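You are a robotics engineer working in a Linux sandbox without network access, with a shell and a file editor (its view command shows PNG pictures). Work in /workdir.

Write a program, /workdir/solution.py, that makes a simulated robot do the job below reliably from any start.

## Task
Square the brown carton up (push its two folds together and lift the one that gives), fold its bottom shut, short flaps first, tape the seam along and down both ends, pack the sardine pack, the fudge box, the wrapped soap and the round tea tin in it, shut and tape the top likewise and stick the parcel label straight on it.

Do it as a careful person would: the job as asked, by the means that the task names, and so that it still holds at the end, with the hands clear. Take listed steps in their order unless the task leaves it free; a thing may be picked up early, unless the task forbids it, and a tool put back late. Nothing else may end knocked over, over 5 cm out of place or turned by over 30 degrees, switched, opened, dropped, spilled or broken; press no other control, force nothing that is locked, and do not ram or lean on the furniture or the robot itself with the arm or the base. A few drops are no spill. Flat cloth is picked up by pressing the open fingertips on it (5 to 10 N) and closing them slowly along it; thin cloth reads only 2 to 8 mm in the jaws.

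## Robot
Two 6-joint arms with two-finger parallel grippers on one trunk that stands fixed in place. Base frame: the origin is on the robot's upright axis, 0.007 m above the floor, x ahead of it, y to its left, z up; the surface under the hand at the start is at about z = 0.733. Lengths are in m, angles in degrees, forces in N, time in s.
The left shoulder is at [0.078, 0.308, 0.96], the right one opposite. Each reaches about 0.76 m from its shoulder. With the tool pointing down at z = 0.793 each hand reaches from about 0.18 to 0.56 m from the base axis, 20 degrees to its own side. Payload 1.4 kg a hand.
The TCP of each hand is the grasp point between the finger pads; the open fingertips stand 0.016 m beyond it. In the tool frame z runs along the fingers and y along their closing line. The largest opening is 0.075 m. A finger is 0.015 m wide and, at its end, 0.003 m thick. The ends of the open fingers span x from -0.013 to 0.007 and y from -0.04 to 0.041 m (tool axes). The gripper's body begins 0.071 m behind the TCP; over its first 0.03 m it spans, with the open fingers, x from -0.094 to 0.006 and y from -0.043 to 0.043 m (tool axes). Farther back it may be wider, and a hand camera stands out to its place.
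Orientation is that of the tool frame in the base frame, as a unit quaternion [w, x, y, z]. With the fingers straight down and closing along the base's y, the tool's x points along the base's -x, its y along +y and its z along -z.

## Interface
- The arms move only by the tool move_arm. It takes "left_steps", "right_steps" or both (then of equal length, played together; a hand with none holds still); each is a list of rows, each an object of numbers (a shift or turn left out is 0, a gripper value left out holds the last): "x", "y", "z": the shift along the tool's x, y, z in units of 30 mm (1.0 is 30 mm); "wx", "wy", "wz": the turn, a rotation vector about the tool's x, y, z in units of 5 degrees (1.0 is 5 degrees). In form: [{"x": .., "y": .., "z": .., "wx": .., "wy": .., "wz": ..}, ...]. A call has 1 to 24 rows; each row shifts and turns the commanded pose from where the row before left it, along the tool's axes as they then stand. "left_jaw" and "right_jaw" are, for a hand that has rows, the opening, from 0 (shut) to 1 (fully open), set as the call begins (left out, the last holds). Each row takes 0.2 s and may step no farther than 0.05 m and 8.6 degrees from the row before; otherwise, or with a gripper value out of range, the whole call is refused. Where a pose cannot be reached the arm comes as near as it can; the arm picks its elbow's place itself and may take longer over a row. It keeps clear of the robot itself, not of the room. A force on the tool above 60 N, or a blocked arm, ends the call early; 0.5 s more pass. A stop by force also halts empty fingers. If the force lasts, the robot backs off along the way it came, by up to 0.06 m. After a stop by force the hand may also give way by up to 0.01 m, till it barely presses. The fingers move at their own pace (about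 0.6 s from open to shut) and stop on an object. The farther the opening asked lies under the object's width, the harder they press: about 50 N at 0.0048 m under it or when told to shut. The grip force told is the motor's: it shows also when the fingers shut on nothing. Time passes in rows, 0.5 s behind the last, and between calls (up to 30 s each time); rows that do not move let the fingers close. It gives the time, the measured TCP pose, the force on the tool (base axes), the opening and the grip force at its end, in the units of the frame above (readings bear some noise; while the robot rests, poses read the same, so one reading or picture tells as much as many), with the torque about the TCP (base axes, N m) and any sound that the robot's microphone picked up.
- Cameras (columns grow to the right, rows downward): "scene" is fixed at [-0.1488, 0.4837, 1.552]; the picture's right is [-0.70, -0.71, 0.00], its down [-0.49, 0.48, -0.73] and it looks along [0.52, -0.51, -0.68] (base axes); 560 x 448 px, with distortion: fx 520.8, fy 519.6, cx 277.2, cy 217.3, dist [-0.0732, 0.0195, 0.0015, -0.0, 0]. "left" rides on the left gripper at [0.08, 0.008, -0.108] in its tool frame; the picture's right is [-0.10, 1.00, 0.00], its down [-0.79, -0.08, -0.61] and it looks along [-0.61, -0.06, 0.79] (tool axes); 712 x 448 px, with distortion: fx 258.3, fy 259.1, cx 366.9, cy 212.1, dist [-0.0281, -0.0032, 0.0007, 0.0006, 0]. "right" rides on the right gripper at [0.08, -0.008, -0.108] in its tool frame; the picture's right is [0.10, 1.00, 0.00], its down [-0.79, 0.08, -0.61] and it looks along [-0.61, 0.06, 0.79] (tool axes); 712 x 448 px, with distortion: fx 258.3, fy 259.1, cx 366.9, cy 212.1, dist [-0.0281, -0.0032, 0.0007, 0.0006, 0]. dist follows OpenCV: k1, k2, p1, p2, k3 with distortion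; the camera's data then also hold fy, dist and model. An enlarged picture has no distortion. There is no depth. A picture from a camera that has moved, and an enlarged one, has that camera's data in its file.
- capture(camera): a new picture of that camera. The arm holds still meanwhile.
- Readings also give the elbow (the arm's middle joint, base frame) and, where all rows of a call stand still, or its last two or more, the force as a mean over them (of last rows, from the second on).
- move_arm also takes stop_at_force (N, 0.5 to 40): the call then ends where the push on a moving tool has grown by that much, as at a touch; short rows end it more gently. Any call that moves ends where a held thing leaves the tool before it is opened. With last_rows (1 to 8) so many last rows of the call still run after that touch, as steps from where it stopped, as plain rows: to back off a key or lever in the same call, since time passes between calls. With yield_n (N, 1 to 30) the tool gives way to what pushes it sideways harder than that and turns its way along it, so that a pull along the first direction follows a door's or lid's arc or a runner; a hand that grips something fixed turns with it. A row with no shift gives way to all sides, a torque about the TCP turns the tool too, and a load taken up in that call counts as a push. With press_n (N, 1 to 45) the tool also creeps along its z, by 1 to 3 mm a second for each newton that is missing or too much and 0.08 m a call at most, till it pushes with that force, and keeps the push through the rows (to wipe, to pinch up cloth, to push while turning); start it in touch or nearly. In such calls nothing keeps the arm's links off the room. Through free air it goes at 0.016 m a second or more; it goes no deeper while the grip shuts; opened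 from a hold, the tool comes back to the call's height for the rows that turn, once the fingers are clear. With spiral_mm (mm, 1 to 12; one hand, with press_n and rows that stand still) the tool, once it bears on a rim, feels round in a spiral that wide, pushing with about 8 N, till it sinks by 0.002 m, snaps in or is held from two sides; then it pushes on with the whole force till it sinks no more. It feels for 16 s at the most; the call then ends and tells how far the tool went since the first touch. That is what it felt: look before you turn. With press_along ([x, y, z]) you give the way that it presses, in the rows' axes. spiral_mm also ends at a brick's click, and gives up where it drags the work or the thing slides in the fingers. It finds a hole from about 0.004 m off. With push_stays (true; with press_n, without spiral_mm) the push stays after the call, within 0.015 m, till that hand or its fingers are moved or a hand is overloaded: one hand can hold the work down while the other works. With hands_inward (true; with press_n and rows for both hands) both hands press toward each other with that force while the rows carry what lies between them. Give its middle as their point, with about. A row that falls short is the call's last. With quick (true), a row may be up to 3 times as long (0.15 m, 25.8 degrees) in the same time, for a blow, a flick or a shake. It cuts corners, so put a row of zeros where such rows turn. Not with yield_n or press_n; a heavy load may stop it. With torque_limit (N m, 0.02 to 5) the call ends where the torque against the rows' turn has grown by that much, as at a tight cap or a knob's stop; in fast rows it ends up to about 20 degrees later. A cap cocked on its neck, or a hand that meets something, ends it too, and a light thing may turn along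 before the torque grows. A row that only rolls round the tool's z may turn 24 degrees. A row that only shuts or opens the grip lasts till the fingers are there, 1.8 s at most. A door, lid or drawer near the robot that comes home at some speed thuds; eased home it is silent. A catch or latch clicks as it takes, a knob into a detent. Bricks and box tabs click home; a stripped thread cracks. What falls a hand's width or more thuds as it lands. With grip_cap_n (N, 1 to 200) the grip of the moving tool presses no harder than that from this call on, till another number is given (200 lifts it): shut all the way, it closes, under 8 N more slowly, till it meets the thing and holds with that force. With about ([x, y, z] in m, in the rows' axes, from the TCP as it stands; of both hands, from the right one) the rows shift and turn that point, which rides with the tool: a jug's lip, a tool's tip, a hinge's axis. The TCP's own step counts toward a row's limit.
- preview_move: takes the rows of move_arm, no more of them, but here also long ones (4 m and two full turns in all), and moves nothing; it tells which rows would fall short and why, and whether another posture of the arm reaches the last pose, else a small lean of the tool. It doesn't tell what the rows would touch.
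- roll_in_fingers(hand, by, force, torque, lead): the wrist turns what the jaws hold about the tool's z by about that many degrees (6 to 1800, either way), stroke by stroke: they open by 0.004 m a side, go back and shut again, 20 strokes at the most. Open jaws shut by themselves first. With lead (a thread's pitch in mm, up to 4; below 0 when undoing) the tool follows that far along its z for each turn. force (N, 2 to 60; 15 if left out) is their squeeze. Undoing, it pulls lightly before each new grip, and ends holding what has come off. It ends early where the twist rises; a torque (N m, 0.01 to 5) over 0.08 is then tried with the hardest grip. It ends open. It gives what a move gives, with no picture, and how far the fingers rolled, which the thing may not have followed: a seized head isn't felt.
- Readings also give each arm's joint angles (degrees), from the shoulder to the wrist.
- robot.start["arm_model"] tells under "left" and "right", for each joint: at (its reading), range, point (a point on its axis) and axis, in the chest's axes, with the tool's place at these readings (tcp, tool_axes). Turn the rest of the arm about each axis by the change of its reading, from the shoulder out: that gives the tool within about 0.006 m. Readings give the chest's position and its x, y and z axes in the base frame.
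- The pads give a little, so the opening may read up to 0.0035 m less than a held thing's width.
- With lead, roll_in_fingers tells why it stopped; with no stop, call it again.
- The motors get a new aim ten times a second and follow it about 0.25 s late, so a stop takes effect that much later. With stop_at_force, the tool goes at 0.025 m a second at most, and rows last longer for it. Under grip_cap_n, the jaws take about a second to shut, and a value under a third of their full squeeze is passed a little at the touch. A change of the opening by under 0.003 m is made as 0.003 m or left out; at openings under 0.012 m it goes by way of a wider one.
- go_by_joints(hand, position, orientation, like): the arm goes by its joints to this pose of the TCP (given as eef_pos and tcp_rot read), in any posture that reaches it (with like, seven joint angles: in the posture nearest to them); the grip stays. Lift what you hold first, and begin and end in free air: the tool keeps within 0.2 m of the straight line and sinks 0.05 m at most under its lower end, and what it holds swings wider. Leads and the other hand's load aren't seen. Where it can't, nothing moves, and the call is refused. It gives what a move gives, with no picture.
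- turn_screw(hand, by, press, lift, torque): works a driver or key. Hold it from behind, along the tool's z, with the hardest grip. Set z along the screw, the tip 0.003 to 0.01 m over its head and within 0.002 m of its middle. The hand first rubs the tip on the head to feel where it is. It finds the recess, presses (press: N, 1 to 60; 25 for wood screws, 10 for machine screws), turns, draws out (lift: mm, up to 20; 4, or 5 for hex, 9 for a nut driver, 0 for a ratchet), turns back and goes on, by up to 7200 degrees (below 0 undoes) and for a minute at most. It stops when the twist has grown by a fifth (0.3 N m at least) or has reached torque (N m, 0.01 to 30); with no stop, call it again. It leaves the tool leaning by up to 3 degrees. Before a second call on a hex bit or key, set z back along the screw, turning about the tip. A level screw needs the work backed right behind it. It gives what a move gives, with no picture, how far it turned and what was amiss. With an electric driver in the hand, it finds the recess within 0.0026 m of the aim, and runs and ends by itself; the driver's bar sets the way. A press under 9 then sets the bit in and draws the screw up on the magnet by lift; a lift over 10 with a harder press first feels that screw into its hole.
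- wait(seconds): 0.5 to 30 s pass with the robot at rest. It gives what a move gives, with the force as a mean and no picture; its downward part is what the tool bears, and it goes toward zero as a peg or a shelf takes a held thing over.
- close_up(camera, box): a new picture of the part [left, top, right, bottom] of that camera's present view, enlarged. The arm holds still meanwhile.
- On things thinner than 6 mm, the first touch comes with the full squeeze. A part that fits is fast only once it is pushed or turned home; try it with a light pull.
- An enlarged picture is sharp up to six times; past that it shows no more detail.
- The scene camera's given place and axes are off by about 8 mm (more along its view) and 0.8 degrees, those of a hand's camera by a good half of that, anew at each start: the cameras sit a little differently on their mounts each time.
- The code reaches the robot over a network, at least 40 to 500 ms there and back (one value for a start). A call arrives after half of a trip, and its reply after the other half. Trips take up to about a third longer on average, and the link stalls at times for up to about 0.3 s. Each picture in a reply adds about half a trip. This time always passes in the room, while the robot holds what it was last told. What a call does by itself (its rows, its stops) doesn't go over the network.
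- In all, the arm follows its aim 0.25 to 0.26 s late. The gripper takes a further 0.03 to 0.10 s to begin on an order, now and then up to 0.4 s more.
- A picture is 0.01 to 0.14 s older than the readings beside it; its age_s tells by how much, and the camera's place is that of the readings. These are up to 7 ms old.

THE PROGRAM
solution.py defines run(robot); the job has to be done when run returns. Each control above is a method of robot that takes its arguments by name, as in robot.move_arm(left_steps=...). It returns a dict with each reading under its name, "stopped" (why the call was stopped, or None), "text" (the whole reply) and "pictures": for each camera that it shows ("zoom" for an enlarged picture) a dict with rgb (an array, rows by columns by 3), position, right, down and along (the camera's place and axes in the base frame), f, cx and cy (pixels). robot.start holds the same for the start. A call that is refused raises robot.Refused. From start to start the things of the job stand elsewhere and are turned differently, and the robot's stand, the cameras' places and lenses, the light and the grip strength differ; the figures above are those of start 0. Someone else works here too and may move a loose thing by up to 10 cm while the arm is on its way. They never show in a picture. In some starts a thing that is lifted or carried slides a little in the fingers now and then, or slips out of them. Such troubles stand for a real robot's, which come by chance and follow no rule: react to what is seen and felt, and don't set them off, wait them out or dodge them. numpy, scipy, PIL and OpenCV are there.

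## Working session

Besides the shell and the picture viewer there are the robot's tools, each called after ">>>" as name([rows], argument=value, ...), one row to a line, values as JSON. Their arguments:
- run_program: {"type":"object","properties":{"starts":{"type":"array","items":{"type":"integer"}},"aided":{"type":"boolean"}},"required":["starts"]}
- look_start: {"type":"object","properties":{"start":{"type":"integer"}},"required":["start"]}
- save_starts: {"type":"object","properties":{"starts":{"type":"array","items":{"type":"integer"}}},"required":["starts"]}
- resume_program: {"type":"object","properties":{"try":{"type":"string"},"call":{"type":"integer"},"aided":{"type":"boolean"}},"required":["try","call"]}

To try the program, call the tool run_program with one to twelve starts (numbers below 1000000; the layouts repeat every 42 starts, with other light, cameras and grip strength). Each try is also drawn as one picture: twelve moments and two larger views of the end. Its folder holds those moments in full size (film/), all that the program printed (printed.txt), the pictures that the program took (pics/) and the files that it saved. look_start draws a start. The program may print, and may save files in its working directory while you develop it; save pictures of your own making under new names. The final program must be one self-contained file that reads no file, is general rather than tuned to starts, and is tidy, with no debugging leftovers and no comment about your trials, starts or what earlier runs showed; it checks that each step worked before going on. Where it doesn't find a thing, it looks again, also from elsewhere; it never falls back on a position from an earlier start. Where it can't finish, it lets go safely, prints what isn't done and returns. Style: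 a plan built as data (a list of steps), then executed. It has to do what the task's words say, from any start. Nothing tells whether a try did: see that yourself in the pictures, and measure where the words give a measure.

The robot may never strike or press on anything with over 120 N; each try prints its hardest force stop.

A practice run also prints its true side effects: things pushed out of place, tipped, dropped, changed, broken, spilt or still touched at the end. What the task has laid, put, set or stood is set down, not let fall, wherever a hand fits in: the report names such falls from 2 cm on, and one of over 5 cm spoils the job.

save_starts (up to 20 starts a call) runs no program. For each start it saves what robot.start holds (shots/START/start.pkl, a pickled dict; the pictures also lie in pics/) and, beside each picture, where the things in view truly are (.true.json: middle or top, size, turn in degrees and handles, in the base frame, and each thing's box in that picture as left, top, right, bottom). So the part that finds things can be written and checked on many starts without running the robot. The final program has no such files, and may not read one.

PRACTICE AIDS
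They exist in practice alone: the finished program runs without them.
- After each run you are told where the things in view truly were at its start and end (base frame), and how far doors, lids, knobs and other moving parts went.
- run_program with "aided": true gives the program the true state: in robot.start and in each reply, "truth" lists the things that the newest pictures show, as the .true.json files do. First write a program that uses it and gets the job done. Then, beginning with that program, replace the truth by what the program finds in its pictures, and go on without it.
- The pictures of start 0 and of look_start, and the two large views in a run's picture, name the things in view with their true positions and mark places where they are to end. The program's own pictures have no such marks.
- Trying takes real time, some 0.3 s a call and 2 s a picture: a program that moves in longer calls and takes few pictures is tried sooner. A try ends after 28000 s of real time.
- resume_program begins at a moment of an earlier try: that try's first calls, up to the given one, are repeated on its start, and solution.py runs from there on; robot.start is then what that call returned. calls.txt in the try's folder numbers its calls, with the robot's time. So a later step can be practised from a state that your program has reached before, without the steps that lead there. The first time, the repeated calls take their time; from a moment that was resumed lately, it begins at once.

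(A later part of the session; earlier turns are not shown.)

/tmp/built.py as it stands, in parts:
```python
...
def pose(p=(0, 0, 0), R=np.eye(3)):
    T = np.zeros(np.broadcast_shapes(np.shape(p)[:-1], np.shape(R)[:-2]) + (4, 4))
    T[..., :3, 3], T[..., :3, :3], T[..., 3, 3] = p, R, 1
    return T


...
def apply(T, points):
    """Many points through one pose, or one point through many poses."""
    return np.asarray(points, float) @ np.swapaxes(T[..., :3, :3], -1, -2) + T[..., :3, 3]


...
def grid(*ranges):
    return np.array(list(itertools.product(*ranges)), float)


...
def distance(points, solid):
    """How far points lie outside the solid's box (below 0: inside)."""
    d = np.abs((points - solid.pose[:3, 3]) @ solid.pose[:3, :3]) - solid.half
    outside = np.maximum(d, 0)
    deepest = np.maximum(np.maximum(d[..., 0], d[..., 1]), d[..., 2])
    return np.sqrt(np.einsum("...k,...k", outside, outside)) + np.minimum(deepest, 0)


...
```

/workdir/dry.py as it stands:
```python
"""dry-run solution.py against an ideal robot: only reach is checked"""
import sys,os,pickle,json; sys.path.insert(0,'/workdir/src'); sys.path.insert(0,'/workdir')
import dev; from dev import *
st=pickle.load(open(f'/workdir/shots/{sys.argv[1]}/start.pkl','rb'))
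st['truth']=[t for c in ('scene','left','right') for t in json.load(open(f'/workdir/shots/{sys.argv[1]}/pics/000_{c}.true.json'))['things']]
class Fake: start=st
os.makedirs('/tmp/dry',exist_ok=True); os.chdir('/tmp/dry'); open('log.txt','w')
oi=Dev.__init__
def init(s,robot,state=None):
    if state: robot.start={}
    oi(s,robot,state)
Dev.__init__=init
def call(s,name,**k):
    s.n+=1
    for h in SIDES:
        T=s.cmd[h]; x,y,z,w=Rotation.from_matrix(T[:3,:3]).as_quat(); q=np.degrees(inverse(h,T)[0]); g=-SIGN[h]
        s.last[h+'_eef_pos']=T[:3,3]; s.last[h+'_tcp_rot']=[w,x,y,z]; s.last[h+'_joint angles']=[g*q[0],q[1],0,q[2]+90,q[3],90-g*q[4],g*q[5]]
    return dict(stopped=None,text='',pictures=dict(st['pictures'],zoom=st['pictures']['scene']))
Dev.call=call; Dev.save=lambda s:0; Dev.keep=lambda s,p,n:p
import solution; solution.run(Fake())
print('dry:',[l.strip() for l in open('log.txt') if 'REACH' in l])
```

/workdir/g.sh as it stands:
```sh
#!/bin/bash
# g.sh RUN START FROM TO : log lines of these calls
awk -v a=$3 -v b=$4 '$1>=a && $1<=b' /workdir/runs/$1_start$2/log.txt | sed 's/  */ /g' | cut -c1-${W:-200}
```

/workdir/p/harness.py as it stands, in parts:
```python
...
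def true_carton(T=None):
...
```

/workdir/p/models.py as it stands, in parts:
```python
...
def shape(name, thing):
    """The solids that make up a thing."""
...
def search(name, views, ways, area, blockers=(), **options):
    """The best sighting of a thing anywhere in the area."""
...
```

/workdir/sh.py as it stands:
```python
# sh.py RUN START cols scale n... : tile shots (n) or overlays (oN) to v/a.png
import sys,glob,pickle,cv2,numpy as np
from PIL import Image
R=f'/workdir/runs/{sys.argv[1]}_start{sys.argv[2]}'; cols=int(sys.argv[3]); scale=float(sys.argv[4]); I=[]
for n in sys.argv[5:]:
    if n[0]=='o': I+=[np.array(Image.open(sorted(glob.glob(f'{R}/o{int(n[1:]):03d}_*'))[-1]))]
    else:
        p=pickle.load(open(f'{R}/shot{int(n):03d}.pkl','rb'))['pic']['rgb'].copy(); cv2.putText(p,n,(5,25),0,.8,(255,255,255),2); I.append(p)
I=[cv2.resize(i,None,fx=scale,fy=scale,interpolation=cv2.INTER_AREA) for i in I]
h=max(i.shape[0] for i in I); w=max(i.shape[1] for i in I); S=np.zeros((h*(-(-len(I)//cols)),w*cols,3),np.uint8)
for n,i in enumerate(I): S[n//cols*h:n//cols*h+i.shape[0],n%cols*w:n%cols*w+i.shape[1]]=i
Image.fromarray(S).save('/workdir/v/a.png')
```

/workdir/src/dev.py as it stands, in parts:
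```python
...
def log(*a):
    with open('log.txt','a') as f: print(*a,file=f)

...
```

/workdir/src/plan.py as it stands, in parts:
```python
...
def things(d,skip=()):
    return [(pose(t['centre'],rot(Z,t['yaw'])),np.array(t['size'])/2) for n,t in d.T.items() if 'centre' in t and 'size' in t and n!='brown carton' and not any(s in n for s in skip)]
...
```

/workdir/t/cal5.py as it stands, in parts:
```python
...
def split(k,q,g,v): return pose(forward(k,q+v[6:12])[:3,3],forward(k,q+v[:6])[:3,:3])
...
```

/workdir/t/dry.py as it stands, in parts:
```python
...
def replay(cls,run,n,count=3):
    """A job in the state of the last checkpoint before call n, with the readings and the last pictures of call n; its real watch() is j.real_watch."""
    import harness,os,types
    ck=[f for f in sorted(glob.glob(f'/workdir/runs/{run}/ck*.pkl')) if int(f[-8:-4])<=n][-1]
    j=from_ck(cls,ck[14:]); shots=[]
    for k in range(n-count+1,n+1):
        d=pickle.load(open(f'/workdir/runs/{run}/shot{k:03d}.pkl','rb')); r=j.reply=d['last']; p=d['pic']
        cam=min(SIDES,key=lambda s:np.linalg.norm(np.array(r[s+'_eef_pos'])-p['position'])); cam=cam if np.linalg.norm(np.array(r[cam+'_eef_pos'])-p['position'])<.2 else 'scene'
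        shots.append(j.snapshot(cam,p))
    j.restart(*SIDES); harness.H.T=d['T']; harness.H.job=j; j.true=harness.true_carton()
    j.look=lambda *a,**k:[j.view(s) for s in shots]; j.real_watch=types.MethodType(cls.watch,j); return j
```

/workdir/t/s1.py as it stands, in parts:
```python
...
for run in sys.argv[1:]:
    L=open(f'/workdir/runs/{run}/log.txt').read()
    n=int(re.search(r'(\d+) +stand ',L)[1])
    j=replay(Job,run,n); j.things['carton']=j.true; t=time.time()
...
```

```bash
cd /workdir; grep "STEP\|FAIL\|AND" runs/133_start234/log.txt | sed 's/| sim.*//' | cut -c1-150 | tr '\n' ';'; echo; N=$(grep "FAILED fold_long" runs/133_start234/log.txt | head -1 | cut -d' ' -f1); W=210 ./g.sh 133 234 $((N-130)) $((N+45)) | grep -v "push \|TRUE" | tail -30; sed -n '/def haul/,$p' p/turner.py | grep -v '#D$'
```

```text
46 STEP 1 calibrate ;49 STEP 2 clear_fold ;281 STEP 3 lay_handy ;378 STEP 4 open_up ;436 FAILED square the carton did not stay square (square:436);458 STEP 4 open_up ;464 STEP 5 square ;511 STEP 6 crease_short ;517 STEP 7 set_for_folding ;555 STEP 8 fold_short ;637 STEP 9 fold_long ;643 STEP 10 set_for_taping ;785 STEP 11 tape ;803 STEP 12 return_gun ;843 FAILED turn_over the carton did not land on its bottom (turn_over:121);901 STEP 13 turn_over ;960 STEP 14 pack ;1007 STEP 15 pack ;1056 STEP 16 pack ;1103 STEP 17 pack ;1109 STEP 18 set_for_folding ;1156 STEP 19 crease_short ;1193 STEP 20 fold_short ;1199 FAILED fold_long the left hand lacks reach or room (fold_long:266 shut_long:228 pinch:321 come_to:182);1219 STEP 18 set_for_folding ;1225 STEP 19 crease_short ;1231 STEP 20 fold_short ;1237 FAILED fold_long the left hand lacks reach or room (fold_long:266 shut_long:228 pinch:321 come_to:182);1257 STEP 18 set_for_folding ;1263 STEP 19 crease_short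 ;1269 STEP 20 fold_short ;1275 FAILED fold_long the left hand lacks reach or room (fold_long:266 shut_long:228 pinch:321 come_to:182);1295 STEP 18 set_for_folding ;1301 STEP 19 crease_short ;1307 STEP 20 fold_short ;1314 FAILED fold_long the left hand lacks reach or room (fold_long:266 shut_long:228 pinch:321 come_to:182);1334 STEP 18 set_for_folding ;1340 STEP 19 crease_short ;1346 STEP 20 fold_short ;1353 FAILED fold_long the left hand lacks reach or room (fold_long:266 shut_long:228 pinch:321 come_to:182);1373 STEP 18 set_for_folding ;1379 STEP 19 crease_short ;1385 STEP 20 fold_short ;1392 FAILED fold_long the left hand lacks reach or room (fold_long:266 shut_long:228 pinch:321 come_to:182);
1109 STEP 18 set_for_folding | sim 1764 wall 2452 cpu 430
1115 seen carton 0.70/0.70 343 [349 -262 50] yaw 118 roll 0 pitch 1 c 90 top [-2 -1 1 -1] bot [90 90 90 91] ERR [-2 2 -3] 0.4 [-0 -1 0 1 -1 0 0 1 1]
1115 bend (left top) 57 ((right 5.28 margin 21 lack [0 0 0.1 0.5 1.1 0.3 0] q [31 -15 32 43 -2 3]))
1121 seen carton 0.74/0.74 395 [351 -263 51] yaw 118 roll 0 pitch 1 c 90 top [-1 -0 -0 -1] bot [90 90 90 91] ERR [-1 1 -2] 0.5 [-0 -0 0 -0 -1 0 0 1 1]
1125 bending [-8 1 -2] [-2 -3 5] 2
1136 seen carton 0.71/0.71 302 [344 -252 50] yaw 120 roll 0 pitch 1 c 90 top [28 1 2 -1] bot [90 90 90 91] ERR [1 0 -2] -0.1 [-0 0 -0 2 -1 0 0 1 1]
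1136 bend (right top) 57 ((r 2.4))
1141 seen carton 0.66/0.66 397 [342 -251 50] yaw 120 roll 0 pitch 1 c 89 top [29 1 -0 -1] bot [90 90 90 91] ERR [-1 2 -2] -0.1 [-1 1 -1 -0 -1 0 0 1 1]
1145 bending [-2 -3 1] [1 -2 -1] 2
1156 seen carton 0.70/0.70 336 [340 -253 50] yaw 120 roll 0 pitch 0 c 89 top [29 0 30 -2] bot [90 90 90 91] ERR [-2 -0 -2] -0.5 [-0 1 -1 1 -2 0 0 1 1]
1156 STEP 19 crease_short | sim 1831 wall 2538 cpu 442
1162 seen carton 0.70/0.70 337 [340 -253 50] yaw 119 roll 0 pitch 0 c 89 top [29 0 30 -1] bot [90 90 90 91] ERR [-2 -0 -2] -0.6 [-1 1 -1 0 -1 0 0 1 1]
1162 short ((l 0.2) (r 0.3))
1168 seen carton 0.78/0.78 482 [339 -252 51] yaw 120 roll -1 pitch 0 c 89 top [29 2 30 -1] bot [90 90 90 91] ERR [-2 0 -1] -0.5 [-1 1 1 1 -1 0 0 1 1]
1193 seen carton 0.78/0.78 406 [342 -253 52] yaw 120 roll 0 pitch 0 c 89 top [67 1 67 -1] bot [90 90 90 91] ERR [-3 -1 -1] -0.8 [-1 -1 -0 -0 -1 0 0 1 1]
1193 STEP 20 fold_short | sim 1873 wall 2590 cpu 449
1199 seen carton 0.77/0.77 406 [342 -254 52] yaw 120 roll 0 pitch 0 c 89 top [67 1 67 -1] bot [90 90 90 91] ERR [-3 -1 -1] -0.7 [-1 -1 -0 -0 -1 0 0 1 1]
1199 long (front top) ((left 10.7 margin 27 lack [0 0 0 0.7 1 1.6] q [-54 16 18 -4 -6 2]) (right 2.8 margin 13 lack [0 0.7 0 0.7] q [-12 17 21 74 41 48]))
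1199 FAILED fold_long the left hand lacks reach or room (fold_long:266 shut_long:228 pinch:321 come_to:182)
1213 seen carton 0.82/0.82 379 [343 -253 53] yaw 120 roll 0 pitch 0 c 89 top [68 0 67 -0] bot [90 90 90 91] ERR [-2 -1 0] -0.8 [-0 -0 -1 -0 -0 0 0 1 1]
1219 seen carton 0.81/0.81 378 [343 -253 53] yaw 120 roll 0 pitch 0 c 89 top [68 0 67 -0] bot [90 90 90 91] ERR [-2 -1 0] -0.7 [-0 -0 -1 -0 -0 0 0 1 1]
1219 shift 12.5 0 12.5
1219 STEP 18 set_for_folding | sim 1895 wall 2637 cpu 466
1225 seen carton 0.81/0.81 379 [343 -253 53] yaw 120 roll 0 pitch 0 c 89 top [68 0 67 -0] bot [90 90 90 91] ERR [-2 -1 1] -0.7 [-0 -0 -1 -0 -0 0 0 1 1]
1225 STEP 19 crease_short | sim 1895 wall 2647 cpu 469
1231 seen carton 0.82/0.82 378 [343 -253 53] yaw 120 roll 0 pitch 0 c 89 top [68 0 67 -0] bot [90 90 90 91] ERR [-2 -1 0] -0.7 [-0 -0 -1 -0 -0 0 0 1 1]
1231 STEP 20 fold_short | sim 1895 wall 2656 cpu 472
1237 seen carton 0.81/0.81 377 [343 -253 53] yaw 120 roll 0 pitch 0 c 89 top [68 0 67 -0] bot [90 90 90 91] ERR [-2 -1 1] -0.7 [-0 -0 -1 -0 -0 0 0 1 1]
1237 long (front top) ((left 10.5 margin 27 lack [0 0 0 0.7 1 1.5] q [-54 16 18 -4 -5 2]) (right 2.87 margin 13 lack [0 0.8 0 0.8] q [-12 17 20 75 41 48]))
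1237 FAILED fold_long the left hand lacks reach or room (fold_long:266 shut_long:228 pinch:321 come_to:182)
```

```bash
cd /workdir/t; cat > s2.py <<'E'
from dry import *
from job import *
import sys,re,time,harness
def near(j,c):
    P=np.concatenate([apply(s.pose,grid(np.linspace(-1,1,25),[0],np.linspace(-1,1,9))*s.half) for s in shape('carton',c)])
    r=[(round(1000*distance(P,o).min()),name,k,mm(P[distance(P,o).argmin()]-j.table*Z).tolist()) for name,t in j.things.items() if name!='carton' for k,o in enumerate(shape(name,t))]
    return min(r)
for run in sys.argv[1:]:
    L=open(f'/workdir/runs/{run}/log.txt').read()
    n=int(re.search(r'(\d+) +stand ',L)[1])
    j=replay(Job,run,n); out=[]
    for k in [int(x) for x in re.findall(r'\n(\d+) +\(\[',L) if n<int(x)<n+30][:5]:
        harness.H.T=pickle.load(open(f'/workdir/runs/{run}/shot{k:03d}.pkl','rb'))['T']; c=harness.true_carton(); out.append(near(j,c))
    print(run,near(j,j.true)[:3],[o[:3] for o in out] if len(sys.argv)>3 else out)
if len(sys.argv)<3: print([(mm(s.pose[:3,3]-j.table*Z),mm(np.array(s.half))) for s in shape('feeder',j.things['feeder'])])
E
OPENBLAS_NUM_THREADS=1 python3 s2.py 133_start212;  OPENBLAS_NUM_THREADS=1 python3 s2.py 133_start213 133_start217 133_start234 133_start230 133_start223 131_start150 2>&1 | tail; cd ..; grep -n "def " p/turner.py; sed -n '/def shift_plan/,$p;' p/turner.py | grep -v '#D$' | head -5; cat p/turner.py | grep -v '#D$'
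```

```text
133_start212 (0, 'fudge box', 0) [(9, 'feeder', 1, [499.0, -148.0, 10.0]), (21, 'feeder', 0, [464.0, -116.0, 60.0]), (40, 'feeder', 0, [517.0, -123.0, 114.0]), (2, 'feeder', 0, [490.0, -113.0, 76.0])]
[(array([545., -94.,  74.]), array([57., 38.,  0.])), (array([ 574., -101.,   36.]), array([53., 59., 36.]))]
133_start213 (22, 'feeder', 1) [(0, 'feeder', 1), (1, 'feeder', 1), (40, 'feeder', 0), (71, 'feeder', 0), (87, 'feeder', 0)]
133_start217 (40, 'feeder', 1) [(-2, 'feeder', 1), (5, 'feeder', 1), (41, 'feeder', 1), (112, 'feeder', 1), (102, 'leaflet', 0)]
133_start234 (8, 'feeder', 1) [(0, 'feeder', 1), (2, 'feeder', 1), (18, 'feeder', 0), (38, 'feeder', 1), (50, 'feeder', 1)]
133_start230 (25, 'tea tin', 0) [(49, 'leaflet', 0), (100, 'feeder', 1), (53, 'tea tin', 0), (98, 'tea tin', 0), (98, 'tea tin', 0)]
133_start223 (57, 'feeder', 1) [(5, 'feeder', 1), (33, 'feeder', 0), (62, 'feeder', 0), (65, 'fudge box', 0), (65, 'fudge box', 0)]
131_start150 (1, 'feeder', 1) []
14:    def clamp_for(self, cartons, pivot):
32:    def slide(self, goals):
40:    def clamp_through(self, cartons, choices):
62:    def shift(self, carton, places, costs, further_cost=lambda there: 0):
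64:        def plan(n):
85:    def set_handy(self, attempt, slack=0.6, yaw=FOLDING, **options):
92:    def set_for_folding(self, attempt, end):
94:        def cost(carton):
99:    def turn_over(self, attempt):
107:        def plan(n):
from closer import *

# ---------------------------------------------------------------- moving the carton between both hands

CLAMP = 11

# Held at this point of its short walls, the carton swings open end up and hangs aslant. It needs this height to swing.
PIVOT, SWING = np.array([0, 0.022, 0.039]), 0.172


class Turner(Closer):
    """Moves the carton, once its folded flaps have stiffened it, clamped between the shut fingertips."""

    def clamp_for(self, cartons, pivot):
        """The best way for both hands to press on the short walls, at this point of them, while the carton goes through these states."""
        solids, choices, others = self.solids("carton"), [], ()
        for side in SIDES:
            normals = [SIGN[side] * seam_frame(carton)[:3, 0] for carton in cartons]
            facing = normals[0] @ ANY_TURN
            stages = []
            for carton, normal in zip(cartons, normals):
                turns = rot(Z, heading(normal) - heading(normals[0])) @ ANY_TURN
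                poses = tip_at(apply(carton.pose, pivot) + (LENGTH + CARD) / 2 * normal, turns) @ pose(np.tanh(8 * facing) * [0.008, 0.003, 0])
                stages.append(Stage(poses, 0, solids, shape("carton", carton)))
            before, after = (Stage(pose(0.045 * normals[n]) @ stages[n].poses, 0, solids + stages[n].touched) for n in (0, -1))
            stages = [before, *stages, after]
            stages[:len(others)] = [stage._replace(other=q) for stage, q in zip(stages, others)]
            choices.append(self.choose(side, stages, 3 * (facing[:, 2] + 0.75) ** 2 + 4 * np.maximum(0, np.abs(facing[:, 0]) - 0.6)))
            others = self.arms[side].inverse(choices[-1].poses)[0]
        return choices

    def slide(self, goals):
        """Slide the clamped carton over the table. The hands stay as far apart as they are, and push onward against its friction."""
        ends = {side: apply(goal, TIP) for side, goal in goals.items()}
        span, wanted = self.point("left") - self.point("right"), ends["left"] - ends["right"]
        inward = (np.linalg.norm(span) * unit(wanted) - wanted) / 2
        push = {side: np.tanh((ends[side] + SIGN[side] * inward - self.point(side)) / 0.01) - SIGN[side] * (CLAMP + 2) * unit(span) for side in SIDES}
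        self.creep({side: pose(SIGN[side] * inward) @ goal for side, goal in goals.items()}, 0.005, 3, 6, speed=0.05, rest=3, push=push)

    def clamp_through(self, cartons, choices):
        """Clamp the carton, take it through its states, and let it go."""
        self.come_to(choices)
        self.check_still(cartons[0], 0.008)
        self.creep({c.side: blend(c.poses[0], c.poses[1], np.array([0.75])) for c in choices}, 0.003, 2, 4, speed=0.06)
        self.move({c.side: c.poses[1] for c in choices}, GENTLY)
        for n, carton in enumerate(cartons):
            along, goals = seam_frame(carton)[:3, 0], {c.side: c.poses[n + 1] for c in choices}
            if n and self.packed:
                self.slide(goals)
            else:
                self.load = {side: Load(weight=(0 < n < len(cartons) - 1) * CARTON_WEIGHT / 2) for side in SIDES}
                self.creep(goals, 0.006, 1 + (n > 0), 4, speed=0.05, rest=3, push={side: -SIGN[side] * CLAMP * along for side in SIDES})
            self.things["carton"] = carton
            if np.linalg.norm(self.point("left") - self.point("right")) < LENGTH - 0.025:
                raise Failed("the carton slipped from between the hands")
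        self.ease(*SIDES)
        self.move({c.side: c.poses[-1] for c in choices}, 0.06)
        self.step_back()

    def shift(self, carton, places, costs, further_cost=lambda there: 0):
        """Move the carton by the best of these poses, the first of which leaves it in place. Packed, it is slid; else it is lifted."""
        def plan(n):
            if n == 0:
                return further_cost(carton), ([], [])
            goal = places[n] @ carton.pose
            way = blend(carton.pose, goal, np.array([0.5])) if self.packed else pose(0.012 * Z) @ blend(carton.pose, goal, np.array([0, 1]))
            cartons = [carton._replace(pose=P) for P in (carton.pose, *way, goal)]
            further = further_cost(cartons[-1])
            if further > staying:
                return np.inf, None
            choices = self.clamp_for(cartons, -0.005 * Z if self.packed else np.sign(goal[2, 2]) * 0.012 * Z)
            return max(FAIR, *(c.cost for c in choices)) - FAIR + further, (cartons, choices)

        staying = further_cost(carton) + max(0, costs[0])
        cartons, choices = cheapest_of(costs, plan)[1] or ([], [])
        if cartons:
            self.clamp_through(cartons, choices)
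            far, turned = gap(self.watch().pose, cartons[-1].pose)
            if far > 0.02 or turned > 4.5 or further_cost(self.carton) > further_cost(cartons[-1]) + 1.5:
                raise Failed("the carton is not where it was put")

    def set_handy(self, attempt, slack=0.6, yaw=FOLDING, **options):
        """Move the carton to where the hands can best work on it, with its length at this heading, unless that gains no more than the slack."""
        carton = self.watch()
        places, cost = self.work_spots([carton], yaw, 0.0125)
        cost[0] -= slack + attempt ** 2
        self.shift(carton, places, cost, **options)

    def set_for_folding(self, attempt, end):
        """Set the carton so that the right hand fits in between its long flaps. The empty one is limp, and moved only at need."""
        def cost(carton):
            return max(0, *(self.bridge(carton, (wall, end), [None]).cost - 5.5 for wall in LONG)) * (flap_angles(carton, LONG, end).max() < 20)

        self.set_handy(attempt, 0.6 if self.packed else 2.5, further_cost=cost)

    def turn_over(self, attempt):
        """Lift the carton by its open end, so that it swings round, and set it down on its taped bottom."""
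        carton = self.watch()
        if carton.pose[2, 2] > 0.9:
            return
        upright = resting(carton._replace(pose=ground(carton.pose, 0)), self.table)
        places, cost = self.work_spots([upright])

        def plan(n):
            goal, way = places[n // 2] @ upright.pose, (1, -1)[n % 2]
            pivot, edge = PIVOT * [1, way, 1], np.array([0, -way * (WIDTH + CARD) / 2, -(HEIGHT + CARD) / 2])
            landing = goal @ pose(edge, rot(X, way * np.array([38, 26, 13, 0]))) @ pose(-edge)
            swings = pose([*apply(carton.pose, pivot)[:2], self.table + SWING], upright.pose[:3, :3] @ rot(X, way * np.array([32, -10, 80, 120]))) @ pose(-pivot)
            cartons = [carton._replace(pose=P) for P in (carton.pose, swings[0], pose(0.02 * Z) @ landing[0], *landing)]
            choices = self.clamp_for(cartons, pivot)
            room = self.crowding(np.r_[swings, landing], shape("carton", carton._replace(pose=pose())), self.solids("carton"), 0.025, 1).max()
            return room + sum(c.cost for c in choices), (cartons, choices)

        cost, (cartons, choices) = cheapest_of(np.repeat(cost, 2) + np.random.default_rng(attempt).uniform(0, 0.3, 2 * len(cost)), plan, 10)
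        self.clamp_through(cartons, choices)
        if self.find_carton().pose[2, 2] < 0.9:
            raise Failed("the carton did not land on its bottom")
```

```bash
cd /workdir; A=$(grep "STEP 16" runs/133_start230/log.txt | cut -d' ' -f1); B=$(grep "STEP 17" runs/133_start230/log.txt | cut -d' ' -f1); W=200 ./g.sh 133 230 $A $B | tail -22; awk -v a=$((B-14)) -v b=$B '$1>=a && $1<=b' runs/133_start230/read.txt | sed 's/ l .* r / r /' | cut -c1-170; sed -n '/def take(/,$p' p/mover.py | grep -v '#D$' | sed -n '1,/def free_spots/p'; sed -n 1,45p p/mover.py
```

```text
943 seen carton 0.75/0.75 419 [416 -201 49] yaw 118 roll 0 pitch 0 c 90 top [-0 1 -2 1] bot [90 90 90 90] ERR [-1 1 -3] -0.8 [-0 -0 1 -2 -0 0 -0 0 -0]
946 pack tea tin 0.0293
946 pick tea tin ((r 0))
952 seen tea tin 0.59/0.72 89 [362 105 18] 0 ERR [2 1 -1] -0 [-0.09]
958 gripped tea tin 52 50 12.2
959 lifted 52 12.1
962 held tea tin 0.88 38 [-2 0 -4] [-0 0 -0] (ERR [3 0 2])
968 held tea tin 0.601 24 [-2 0 -2] [-0 -1 0] (ERR [2 -4 2])
971 seen carton 0.82/0.82 360 [417 -203 50] yaw 118 roll 0 pitch 0 c 90 top [-0 0 -2 1] bot [90 90 90 90] ERR [0 -1 -2] -0.8 [-0 -0 -0 -2 -0 0 -0 0 -0]
971 put tea tin ((r 2.3)) [428 -126 781]
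974 down 178 [2 -2 -1] [0 -0 0]
975 down 146 [2 -2 0] [-0 -1 1]
976 down 113 [2 -1 1] [-0 -1 1]
978 down 81 [2 -6 -7] [2 -1 -3]
979 down 48 [-1 0 0] [-1 -1 2]
980 down 16 [0 -0 1] [-1 -1 2]
981 down 0 [-3 -2 0] [-1 -2 0]
986 seen wrapped soap 0.73/0.73 53 [367 -161 22] 116 ERR [1 -1 2] -0.3 [0.01]
986 seen fudge box 0.87/0.88 52 [414 -250 26] 117 ERR [0 0 2] -0.7 [-0.01]
986 seen sardine pack 0.65/0.65 77 [466 -206 21] 115 ERR [2 0 1] 2 [-0]
986 seen tea tin 0.39/0.47 40 [429 -112 27] 0 ERR [4 12 2] -0 [-0.08]
986 STEP 17 pack | sim 1452 wall 1839 cpu 226
972 r [432 -128 986] q [20 14 90 61 65 -101] F [-5 -2 -3] w 52.5 12
973 r [434 -127 987] q [20 14 90 60 65 -101] F [-5 -1 -3] w 52.5 13
974 r [432 -126 956] q [20 14 96 53 64 -101] F [0 0 2] w 52.5 12
975 r [432 -126 923] q [20 15 103 46 64 -101] F [1 -1 3] w 52.5 12
976 r [432 -126 890] q [20 17 108 39 64 -101] F [0 0 3] w 52.5 13
977 r [431 -120 865] q [21 20 111 33 62 -100] F [1 -1 6] w 52.5 12
978 r [432 -121 865] q [20 20 111 32 62 -100] F [-1 0 8] w 52.5 13
979 r [434 -127 826] q [20 24 115 25 65 -101] F [0 0 3] w 52.5 12
980 r [433 -126 792] q [21 29 117 18 65 -101] F [1 0 3] w 52.5 12
981 r [436 -124 777] q [21 31 118 14 65 -101] F [1 1 6] w 52.5 12
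982 r [436 -124 778] q [21 31 118 14 65 -101] F [0 -1 3] w 52.5 12
983 r [436 -124 778] q [21 31 117 15 65 -101] F [0 -1 6] w 58.7 0
984 r [435 -126 981] q [20 14 91 59 65 -101] F [-1 0 -5] w 63.7 0
985 r [384 -203 983] q [30 5 102 65 103 -92] F [6 2 2] w 74.6 0
    def take(self, errand, sides=SIDES):
        """Pick a thing up with the hand that is best for the errand. Gives that hand."""
        name = errand.name
        for left in range(5)[::-1]:
            cost, choice, grip, frame, opening = cheapest(self.pick_plan(side, errand) for side in sides)
            if cost > 1.5 * FAIR and sides == SIDES and left > 2 and self.push_free(name):
                continue
            side = choice.side
            self.make_way(choice)
            self.come_to([choice], [opening])
            if self.close_look(side, name):
                break
        else:
            raise Failed(f"the {name} does not stay where it was seen")
        frames, half = level_frames(name, self.things[name])
        found = frames[gap(frames, frame)[1].argmin()]
        goal = found @ inv(frame) @ choice.poses[1]
        self.seize(side, name, goal, 2 * half[1], SQUEEZE[name])
        self.hold(side, name, self.things[name]._replace(pose=inv(found @ grip) @ self.things[name].pose), grip)
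        self.move({side: self.drawn_back(side, goal, 0.07)}, 0.06)
        self.check_held(side)
        return side

    def put_plan(self, side, errand):
        return self.choose(side, self.put_stages(errand, errand.goals @ self.load[side].grip, self.opening(side)), errand.costs)

    def put(self, side, errand):
        """Set what the hand holds down at the best of the errand's goals."""
        choice, width = self.put_plan(side, errand), self.opening(side)
        self.make_way(choice)
        self.come_to([choice], [None])
        for up in (*np.linspace(errand.rise, 0.016, int(errand.rise / 0.035) + 1)[1:], 0):
            if up:
                self.creep({side: pose(up * Z) @ choice.poses[2]}, 0.003, 2, 4, {side: Z}, speed=0.06)
            else:
                self.move({side: choice.poses[2]}, GENTLY, push={side: -2.5 * Z})
            if self.lag(side)[2] < (-0.008 if up else -0.015) - 0.0015 * self.load[side].weight or self.opening(side) < 0.012:
                self.move({side: choice.poses[0]}, 0.08)
                raise Failed(f"the {errand.name} did not get down to its place")
        self.release(side, width + 0.011)
        self.creep({side: choice.poses[1::-1]}, 0.012, 3, 6, speed=0.08, grip_cap_n=200)

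    def free_spots(self, name, thing, keep_off=(), handy=1.0, but=None):
from handler import *

# ---------------------------------------------------------------- picking and placing the goods

SQUEEZE = {"sardine pack": 9.2, "fudge box": 8.4, "wrapped soap": 11, "tea tin": 13, "tape gun": 200}

# Where the jaws take the gun's handle, in the gun's frame.
GUN_HOLD = pose([-0.186, 0.031, 0])

# A thing to be moved: the grips that will do and the level frames where it may end, each with their costs;
# the height to come down from; and the solids that hem the hand in there, which has to be put up with.
Errand = namedtuple("Errand", "name grips prefer goals costs rise fence", defaults=(None, None, 0.06, []))


def level_frames(name, thing):
    """Frames where a thing is held, with z up and y along a way in which the jaws may close on it; and its half sizes in them."""
    if name == "tape gun":
        return (thing.pose @ GUN_HOLD)[None], np.array([0.06, 0.011, 0.029])
    solid = shape(name, thing)[0]
    up = int(np.abs(solid.pose[2, :3]).argmax())
    across, along = sorted(set(range(3)) - {up}, key=lambda k: solid.half[k])
    yaws = np.arange(0, 360, 20) if solid.sides > 4 and up == 2 else heading(solid.pose[:3, along]) + np.array([0, 180])
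    return pose(solid.pose[:3, 3], rot(Z, yaws)), solid.half[[along, across, up]]


def grips_on(half):
    """Tool poses in the level frame of a thing with these half sizes, and what each costs."""
    tilt, off = grid(range(-48, 49, 6), (0, -0.25, 0.25) if half[0] > 0.03 else [0]).T
    turns = rot(Y, 180 + tilt)
    height = np.maximum(half[2] - 0.022, 0.005 - half[2] + 0.008 * np.abs(turns[:, 2]).sum(1))
    return tip_at(np.outer(off * half[0], X) + np.outer(height, Z) + 0.008 * turns[:, :, 2], turns), (tilt / 45) ** 2 + np.abs(off)


class Mover(Handler):
    """Moves the goods from place to place."""

    def close_look(self, side, name):
        """Find a thing afresh in a hand's camera and the scene's. Gives whether it lies about where it was."""
        thing = self.things[name]
        views = self.look((side, "scene"), corners(shape(name, thing)).mean(0) + 0.15 * grid((-1, 1), (-1, 1), [0]))
        seen = self.find_near(name, views)
        peek("seen", self, name, views, seen)  #D
        if seen.score < SEEN:
            self.things[name] = self.hunt(name)
            return False
```

```bash
cd /workdir; grep -h HEARD runs/133_start230/log.txt | cut -c1-120; grep -c HEARD runs/133_start2*/log.txt | tr '\n' ' '; echo; grep -h "tea tin" runs/133_start230/log.txt | cut -c1-130 | head -12; sed -n 981,986p runs/133_start230/calls.txt | cut -c1-200; for s in 213 217 219 220 221 223 226 230 232 234 241; do python3 - $s <<'E'
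import sys,re
s=sys.argv[1]; L=open(f'/workdir/runs/133_start{s}/log.txt').read(); R={int(l.split()[0]):l for l in open(f'/workdir/runs/133_start{s}/read.txt')}
a=int(re.search(r'(\d+) STEP 13',L)[1]); b=int(re.search(r'(\d+) STEP 17',L)[1]); out=[]
for n in re.findall(r'\n(\d+) +down 0 ',L):
    n=int(n)
    if a<n<b: out.append('>'.join(R[k].split(' w ')[-1].strip().replace(' ','/') for k in range(n+1,n+4) if k in R))
print(s,out)
E
done; python3 sh.py 133 230 2 1.0 986 970
```

```text
runs/133_start212/log.txt:0 runs/133_start213/log.txt:0 runs/133_start217/log.txt:0 runs/133_start219/log.txt:0 runs/133_start220/log.txt:0 runs/133_start221/log.txt:0 runs/133_start223/log.txt:0 runs/133_start226/log.txt:0 runs/133_start230/log.txt:0 runs/133_start232/log.txt:0 runs/133_start234/log.txt:0 runs/133_start241/log.txt:0 
67   seen tea tin 0.59/0.67 327 [294 79 20] -3 ERR [1 -1 1] -0 [-0.08]
198   seen tea tin 0.51/0.64 133 [357 84 18] 0 ERR [1 -0 -1] -0 [-0.08]
294   seen tea tin 0.63/0.63 40 [371 101 18] 0 ERR [10 -10 -1] -0 [-0.08]
734    offers ((sardine pack 0.784) (fudge box 6.78) (wrapped soap 6.78) (tea tin 6.63))
803   seen tea tin 0.63/0.68 33 [358 115 18] 0 ERR [-3 4 -1] -0 [-0.1]
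852   seen tea tin 0.55/0.72 48 [362 102 18] 0 ERR [2 -2 -1] -0 [-0.1]
858    offers ((wrapped soap 0.489) (tea tin 6.36))
946    pack tea tin 0.0293
946    pick tea tin ((r 0))
952   seen tea tin 0.59/0.72 89 [362 105 18] 0 ERR [2 1 -1] -0 [-0.09]
958    gripped tea tin 52 50 12.2
962    held tea tin 0.88 38 [-2 0 -4] [-0 0 -0] (ERR [3 0 2])
981 1443.4 s move_arm
982 1444.6 s move_arm
983 1446.0 s move_arm
984 1449.5 s move_arm
985 1451.8 s move_arm
986 1451.9 s capture
213 ['52.0/7>63.1/0>63.1/0', '48.1/7>58.1/0>58.1/0', '50.7/15>61.5/0>61.5/0', '74.6/0>74.6/0>74.6/0', '45.6/10>56.6/0>56.6/0']
217 ['55.9/11>66.9/0>66.9/0', '44.3/10>55.3/1>55.3/0', '50.9/12>61.9/0>61.9/0', '52.8/10>63.8/0>63.8/0']
219 ['0.0/42>0.0/41>0.0/41', '55.3/8>66.2/0>66.2/0', '75.0/0>75.0/0>75.0/0', '43.4/10>54.4/0>54.4/0', '75.0/0>75.0/0>75.0/0', '49.0/12>59.9/0>60.0/0', '75.0/0>75.0/0>75.0/0', '52.2/16>63.2/0>63.2/0']
220 ['55.1/7>66.2/0>66.2/0', '46.2/8>57.2/0>57.2/0', '75.1/0>75.1/0>75.1/0', '49.7/9>60.5/0>60.5/0', '46.2/15>57.2/0>57.2/0']
221 ['0.0/44>0.0/44>0.0/44', '55.4/6>66.6/0>66.6/0', '75.0/0>75.0/0>75.0/0', '46.8/7>58.0/1>57.8/0', '74.8/0>74.8/0>74.8/0', '48.5/10>59.6/0>59.6/0', '50.6/16>61.5/0>61.5/0']
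223 ['56.5/6>67.4/0>67.4/0', '44.3/12>55.4/0>55.4/0', '44.3/12>55.2/0>55.4/0', '44.5/8>55.6/0>55.6/0', '74.5/0>74.5/0>74.5/0', '50.4/12>61.3/0>61.3/0', '45.6/16>56.7/0>56.7/0']
226 ['0.0/45>0.0/45>0.0/46', '0.0/46>0.0/46>0.0/45', '58.4/8>69.6/0>69.6/0', '49.7/10>59.8/2>66.8/0', '74.9/0>74.9/0>74.9/0', '46.5/13', '46.5/13>57.7/0>57.7/0', '46.5/12>57.7/0>57.7/0', '51.8/16>62.6/0>62.6/0']
230 ['0.0/46>0.0/46>0.0/45', '55.4/13>66.7/0>66.7/0', '49.2/9>60.1/0>60.1/0', '74.9/0>74.9/0>74.9/0', '44.9/12>56.1/0>56.1/0', '52.5/12>58.7/0>63.7/0']
232 ['60.0/8>71.2/0>71.2/0', '44.8/9>55.6/2>62.8/0', '74.8/0>74.8/0>74.8/0', '46.0/12>56.8/0>56.8/0', '50.4/15>61.2/0>61.6/0']
234 ['52.3/7>63.2/0>63.2/0', '45.8/10>55.6/0>55.6/0', '50.8/15>60.9/0>60.9/0', '52.7/11>63.6/0>63.6/0']
241 ['53.0/7>63.9/0>63.9/0', '44.0/5>54.9/1>54.9/0', '49.3/13>60.1/0>60.1/0', '48.0/15>59.2/0>59.2/0', '48.0/15>58.9/0>58.9/0']
```

View /workdir/v/a.png

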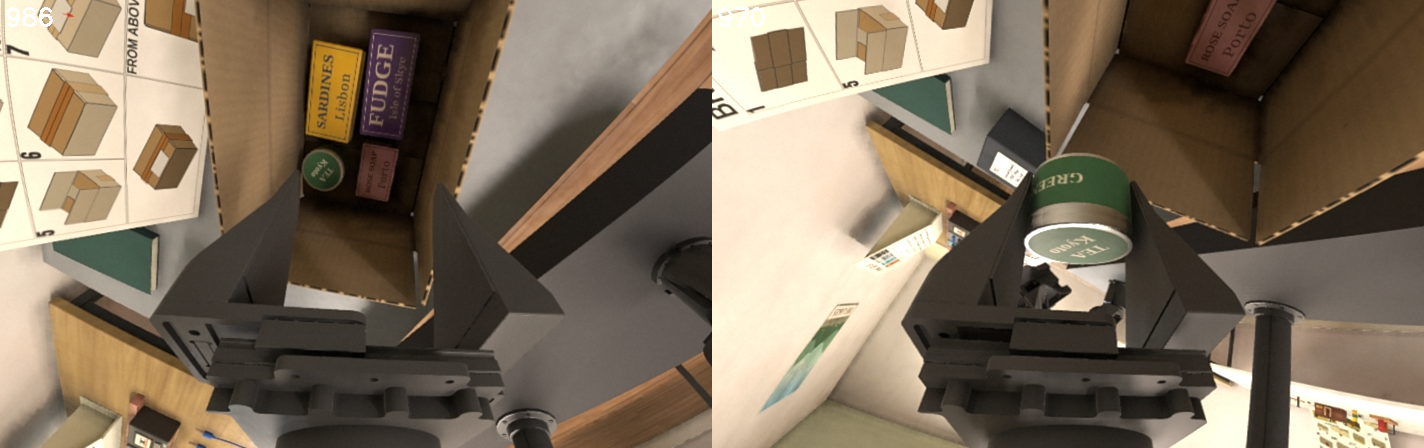

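```bash
cd /workdir; for s in 223 226; do N=$(grep "FAILED" runs/133_start$s/log.txt | head -1 | cut -d' ' -f1); W=150 ./g.sh 133 $s $((N-22)) $N | grep -v "seen carton" | tail -10; done; echo; grep FAILED runs/133_start219/log.txt | cut -c1-150; for k in 2 3 4; do N=$(grep "FAILED" runs/133_start219/log.txt | sed -n ${k}p | cut -d' ' -f1); W=190 ./g.sh 133 219 $((N-34)) $((N+3)) | tail -7; echo; done
```

```text
785 lifted 44 11.1
788 held fudge box 0.796 65 [-1 -1 -3] [-0 -2 0] (ERR [-1 5 5])
793 held fudge box 0.807 54 [-1 1 -1] [-0 -0 0] (ERR [-2 2 2])
796 put fudge box ((r 1.6)) [422 -127 770]
801 down 178 [1 -0 4] [-0 -1 2]
803 down 146 [-1 -1 3] [0 -1 1]
804 down 113 [1 -0 3] [0 -0 1]
806 down 81 [3 -9 -12] [4 0 -8]
807 FAILED pack the fudge box did not get down to its place (pack:94 put:149)
906 held wrapped soap 0.873 64 [1 -0 -2] [-0 1 0] (ERR [-1 -2 2])
909 put wrapped soap ((r 1.1)) [421 -244 758]
913 down 178 [-0 -0 2] [0 0 0]
914 down 146 [2 -0 3] [0 0 0]
915 down 113 [-0 -1 3] [0 0 -0]
916 down 81 [1 -0 3] [1 -0 -0]
917 down 48 [1 0 4] [0 0 1]
918 down 16 [1 2 -9] [2 0 -7]
919 down 0 [1 0 -22] [6 -0 -20]
920 FAILED pack the wrapped soap did not get down to its place (pack:94 put:149)

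499 FAILED tape the tape gun's roller left its way (tape:133 lay_tape:101 roll:94)
939 FAILED pack the right hand lacks reach or room (pack:84 bring_near:65 shift_aside:178 take:117 come_to:182)
1175 FAILED fold_long the jaws missed the flap (fold_long:267 shut_long:228 pinch:326)
1310 FAILED set_for_taping the carton is not where it was put (set_for_taping:74 set_handy:90 shift:83)
936 seen carton 0.68/0.68 466 [413 -203 48] yaw 117 roll 0 pitch 0 c 89 top [1 3 -3 -2] bot [90 90 90 90] ERR [-2 0 -3] -0.8 [-1 1 2 -3 -2 0 -0 0 -0]
939 pack tea tin 127
939 offers ((tea tin 0.73))
939 pick tea tin ((right 126 margin -68 lack [0 1.2] q [39 80 -76 72 -5 160]))
939 push tea tin ((left 26.6 margin 16 lack [2.6 2.5 2.3] q [-16 58 -29 28 7 -34])) [11 63 0]
939 FAILED pack the right hand lacks reach or room (pack:84 bring_near:65 shift_aside:178 take:117 come_to:182)
942 at failure TRUE [415 -203 50] yaw 118 roll 0 pitch 0 c 90 top [-0 1 -0 0] bot [90 90 90 90]

1161 push 2 5.58 (([-0 1 3] [0 -0 -5]))
1162 (91) TRUE [391 -212 50] yaw 118 roll 0 pitch 0 c 90 top [90 -8 90 90] bot [90 90 90 90]
1166 seen carton 0.70/0.70 271 [390 -212 52] yaw 118 roll 0 pitch 1 c 90 top [88 32 -10 89] bot [90 90 90 90] ERR [-1 1 2] -0.3 [-0 -2 40 -100 -1 0 0 0 -0]
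1166 long (back top) ((l 1.4))
1172 seen carton 0.78/0.78 251 [391 -212 53] yaw 117 roll 0 pitch 0 c 89 top [90 -8 89 90] bot [90 90 90 90] ERR [-0 1 3] -0.8 [-1 0 -0 -0 0 0 0 0 -0]
1175 FAILED fold_long the jaws missed the flap (fold_long:267 shut_long:228 pinch:326)
1178 at failure TRUE [391 -212 50] yaw 118 roll 0 pitch 0 c 90 top [90 -8 90 90] bot [90 90 90 90]

1293 strain left:(105 20) right:(68 17) 5
1294 ([394 -200 50] (([-4 4 -4] [3 -8 3]) ([5 -5 1] [-4 9 1]))) TRUE [394 -199 50] yaw 113 roll 0 pitch 0 c 90 top [87 51 87 52] bot [90 90 90 90]
1298 ([402 -200 50] (([-16 -7 -3] [6 -9 1]) ([-1 3 -1] [-7 11 1]))) TRUE [410 -197 50] yaw 117 roll 0 pitch 0 c 90 top [87 51 87 52] bot [90 90 90 90]
1302 ([410 -200 50] (([21 15 -2] [7 -7 2]) ([2 -3 -0] [-7 9 3]))) TRUE [397 -206 50] yaw 136 roll 0 pitch 0 c 90 top [87 51 87 52] bot [90 90 90 90]
1310 seen carton 0.73/0.73 440 [397 -205 50] yaw 136 roll 1 pitch 0 c 90 top [90 52 84 52] bot [90 90 90 90] ERR [0 0 0] -0.7 [-0 2 1 -4 1 0 -0 0 -0]
1310 FAILED set_for_taping the carton is not where it was put (set_for_taping:74 set_handy:90 shift:83)
1313 at failure TRUE [397 -206 50] yaw 136 roll 0 pitch 0 c 90 top [87 51 87 52] bot [90 90 90 90]
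```

```bash
cd /workdir; sed -n '/def put_stages/,/def seize/p' p/mover.py | grep -v '#D$' | head -42; grep -n "def hand_parts" -A16 p/arms.py; cat > t/downs.py <<'E'
import re,glob,sys,collections
tot=collections.Counter(); ev=[]
for f in sorted(sum([glob.glob(f'/workdir/runs/{r}_start*/log.txt') for r in sys.argv[1:]],[])):
    L=re.sub(' +',' ',open(f).read()); name=f.split('/')[-2].replace('_start','_')
    for m in re.finditer(r'\n(\d+) put ([a-z ]+) \(\((?:r|right) ([\d.]+)(.*)\)\) \[(.*)\]\n((?:\d+ (?:down|route|call|strain).*\n)+)',L):
        D=[(int(a),[int(x) for x in b.split()],[int(x) for x in c.split()]) for a,b,c in re.findall(r'down (\d+) \[(.*?)\] \[(.*?)\]',m[6])]
        if not D or D[0][0]<150: continue
        tot[m[2]]+=1; bad=[(a,b[2]) for a,b,c in D if a and b[2]<=-4]
        if bad: ev.append((m[2][:5],name,m[3],m[5],bad))
print(tot)
for e in sorted(ev): print(*e)
E
python3 t/downs.py 128 129 130 131 133
```

```text
    def put_stages(self, errand, poses, width):
        return [Stage(pose(up * Z) @ poses, width + 0.008, errand.fence or self.solids(errand.name)) for up in (errand.rise, errand.rise / 2, 0)]

    def push_free(self, name):
        """Push a good that the jaws cannot get round to where there is more room. Gives whether that could be done."""
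        solids, ways = shape(name, self.things[name]), rot(Z, np.arange(0, 360, 20)) @ X

        def plan(n):
            line = [*solids[0].pose[:2, 3], self.table + 0.013] - np.outer(np.arange(0, 0.09, 0.002), ways[n])
            behind = tip_at(line[(distance(line, solids[0]) > 0.014).argmax()], ANY_TURN)
            stages = [Stage(pose(0.02 * Z) @ behind @ pose(-0.03 * Z), 0, self.solids()), Stage(behind, 0, self.solids()),
                      Stage(pose(0.064 * ways[n]) @ behind, 0, self.solids(name))]
            choice = cheapest(self.choose(side, stages, 1 + ANY_TURN[:, 2, 2]) for side in SIDES)
            return choice.cost, choice

        choice = cheapest_of(self.crowding(pose(0.05 * ways), solids, self.solids(name), 0.055, 0.03), plan, 8)[1]
        if choice.cost > 1.5 * FAIR:
            return False
        self.make_way(choice)
        self.come_to([choice])
        self.creep({choice.side: choice.poses[1]}, 0.004, 2, 4, speed=0.04)
        self.move({choice.side: choice.poses[2]}, GENTLY)
        self.move({choice.side: self.drawn_back(choice.side, choice.poses[2], 0.07)}, 0.06)
        self.close_look(choice.side, name)
        return True

    def seize(self, side, name, goal, width, squeeze):
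30:def hand_parts(opening):
31-    """Balls (x, y, z, radius) in the tool frame that cover the two fingers, the body, the motor and the camera."""
32-    finger = []
33-    for s in (0.0, 0.2, 0.45, 0.7, 0.95):
34-        r = 0.0015 + 0.011 * s
35-        finger += [(x, opening / 2 + r, 0.0145 - 0.078 * s, r) for x in np.linspace(0.005 - r, r - 0.010 - 0.078 * s, 2 + (s > 0.5))]
36-    return [np.array(finger), np.array(finger) * [1, -1, 1, 1],
37-            grid((-0.008, -0.044, -0.080), (-0.029, 0.029), [-0.085], [0.016]),
38-            grid([-0.044], [0], (-0.12, -0.15, -0.175), [0.032]),
39-            np.vstack([grid((0.005, 0.023, 0.041, 0.059), [0], [-0.122], [0.008]), (0.088, 0, -0.118, 0.018)])]
40-
41-
42-def carry(T, balls):
43-    """Centres of balls that ride on one pose or many."""
44-    return balls[:, :3] @ np.swapaxes(T[..., :3, :3], -1, -2) + T[..., None, :3, 3]
45-
46-
Counter({'fudge box': 52, 'wrapped soap': 52, 'sardine pack': 51, 'tea tin': 50})
fudge 128_77 0.8 441 -129 781 [(178, -4)]
fudge 129_44 1.2 384 -128 777 [(178, -4)]
fudge 131_98 0.8 429 -129 782 [(16, -4)]
fudge 133_223 1.6 422 -127 770 [(81, -12)]
fudge 133_234 3.09 336 -204 768 [(81, -7)]
sardi 128_62 1.2 471 -235 775 [(178, -4)]
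sardi 130_51 0.9 468 -231 773 [(178, -4)]
sardi 131_57 1.1 491 -230 769 [(178, -4)]
tea t 128_45 1.1 347 -181 768 [(178, -6), (146, -5), (113, -6)]
tea t 128_78 1.7 416 -190 774 [(16, -12)]
tea t 129_110 2.4 430 -229 765 [(146, -4), (113, -5), (81, -5), (48, -5), (16, -4)]
tea t 129_61 0.8 475 -238 808 [(81, -5)]
tea t 130_51 2.5 397 -234 771 [(178, -5), (16, -7)]
tea t 130_53 0.8 498 -210 796 [(146, -4)]
tea t 133_230 2.3 428 -126 781 [(81, -7)]
wrapp 128_69 1.6 375 -165 774 [(113, -4)]
wrapp 129_110 1.7 405 -162 763 [(146, -4), (113, -4), (81, -4), (48, -4)]
wrapp 130_151 1.7 385 -166 763 [(178, -4), (146, -4)]
wrapp 130_59 1.3 438 -238 772 [(16, -6)]
wrapp 131_57 3 446 -264 761 [(178, -5), (146, -5), (113, -5), (16, -8)]
wrapp 131_98 1.5 384 -160 773 [(48, -5)]
wrapp 133_226 1.1 421 -244 758 [(16, -9)]
wrapp 133_230 2.1 380 -158 768 [(146, -4), (113, -5)]
wrapp 133_234 1 342 -314 759 [(16, -7)]
```

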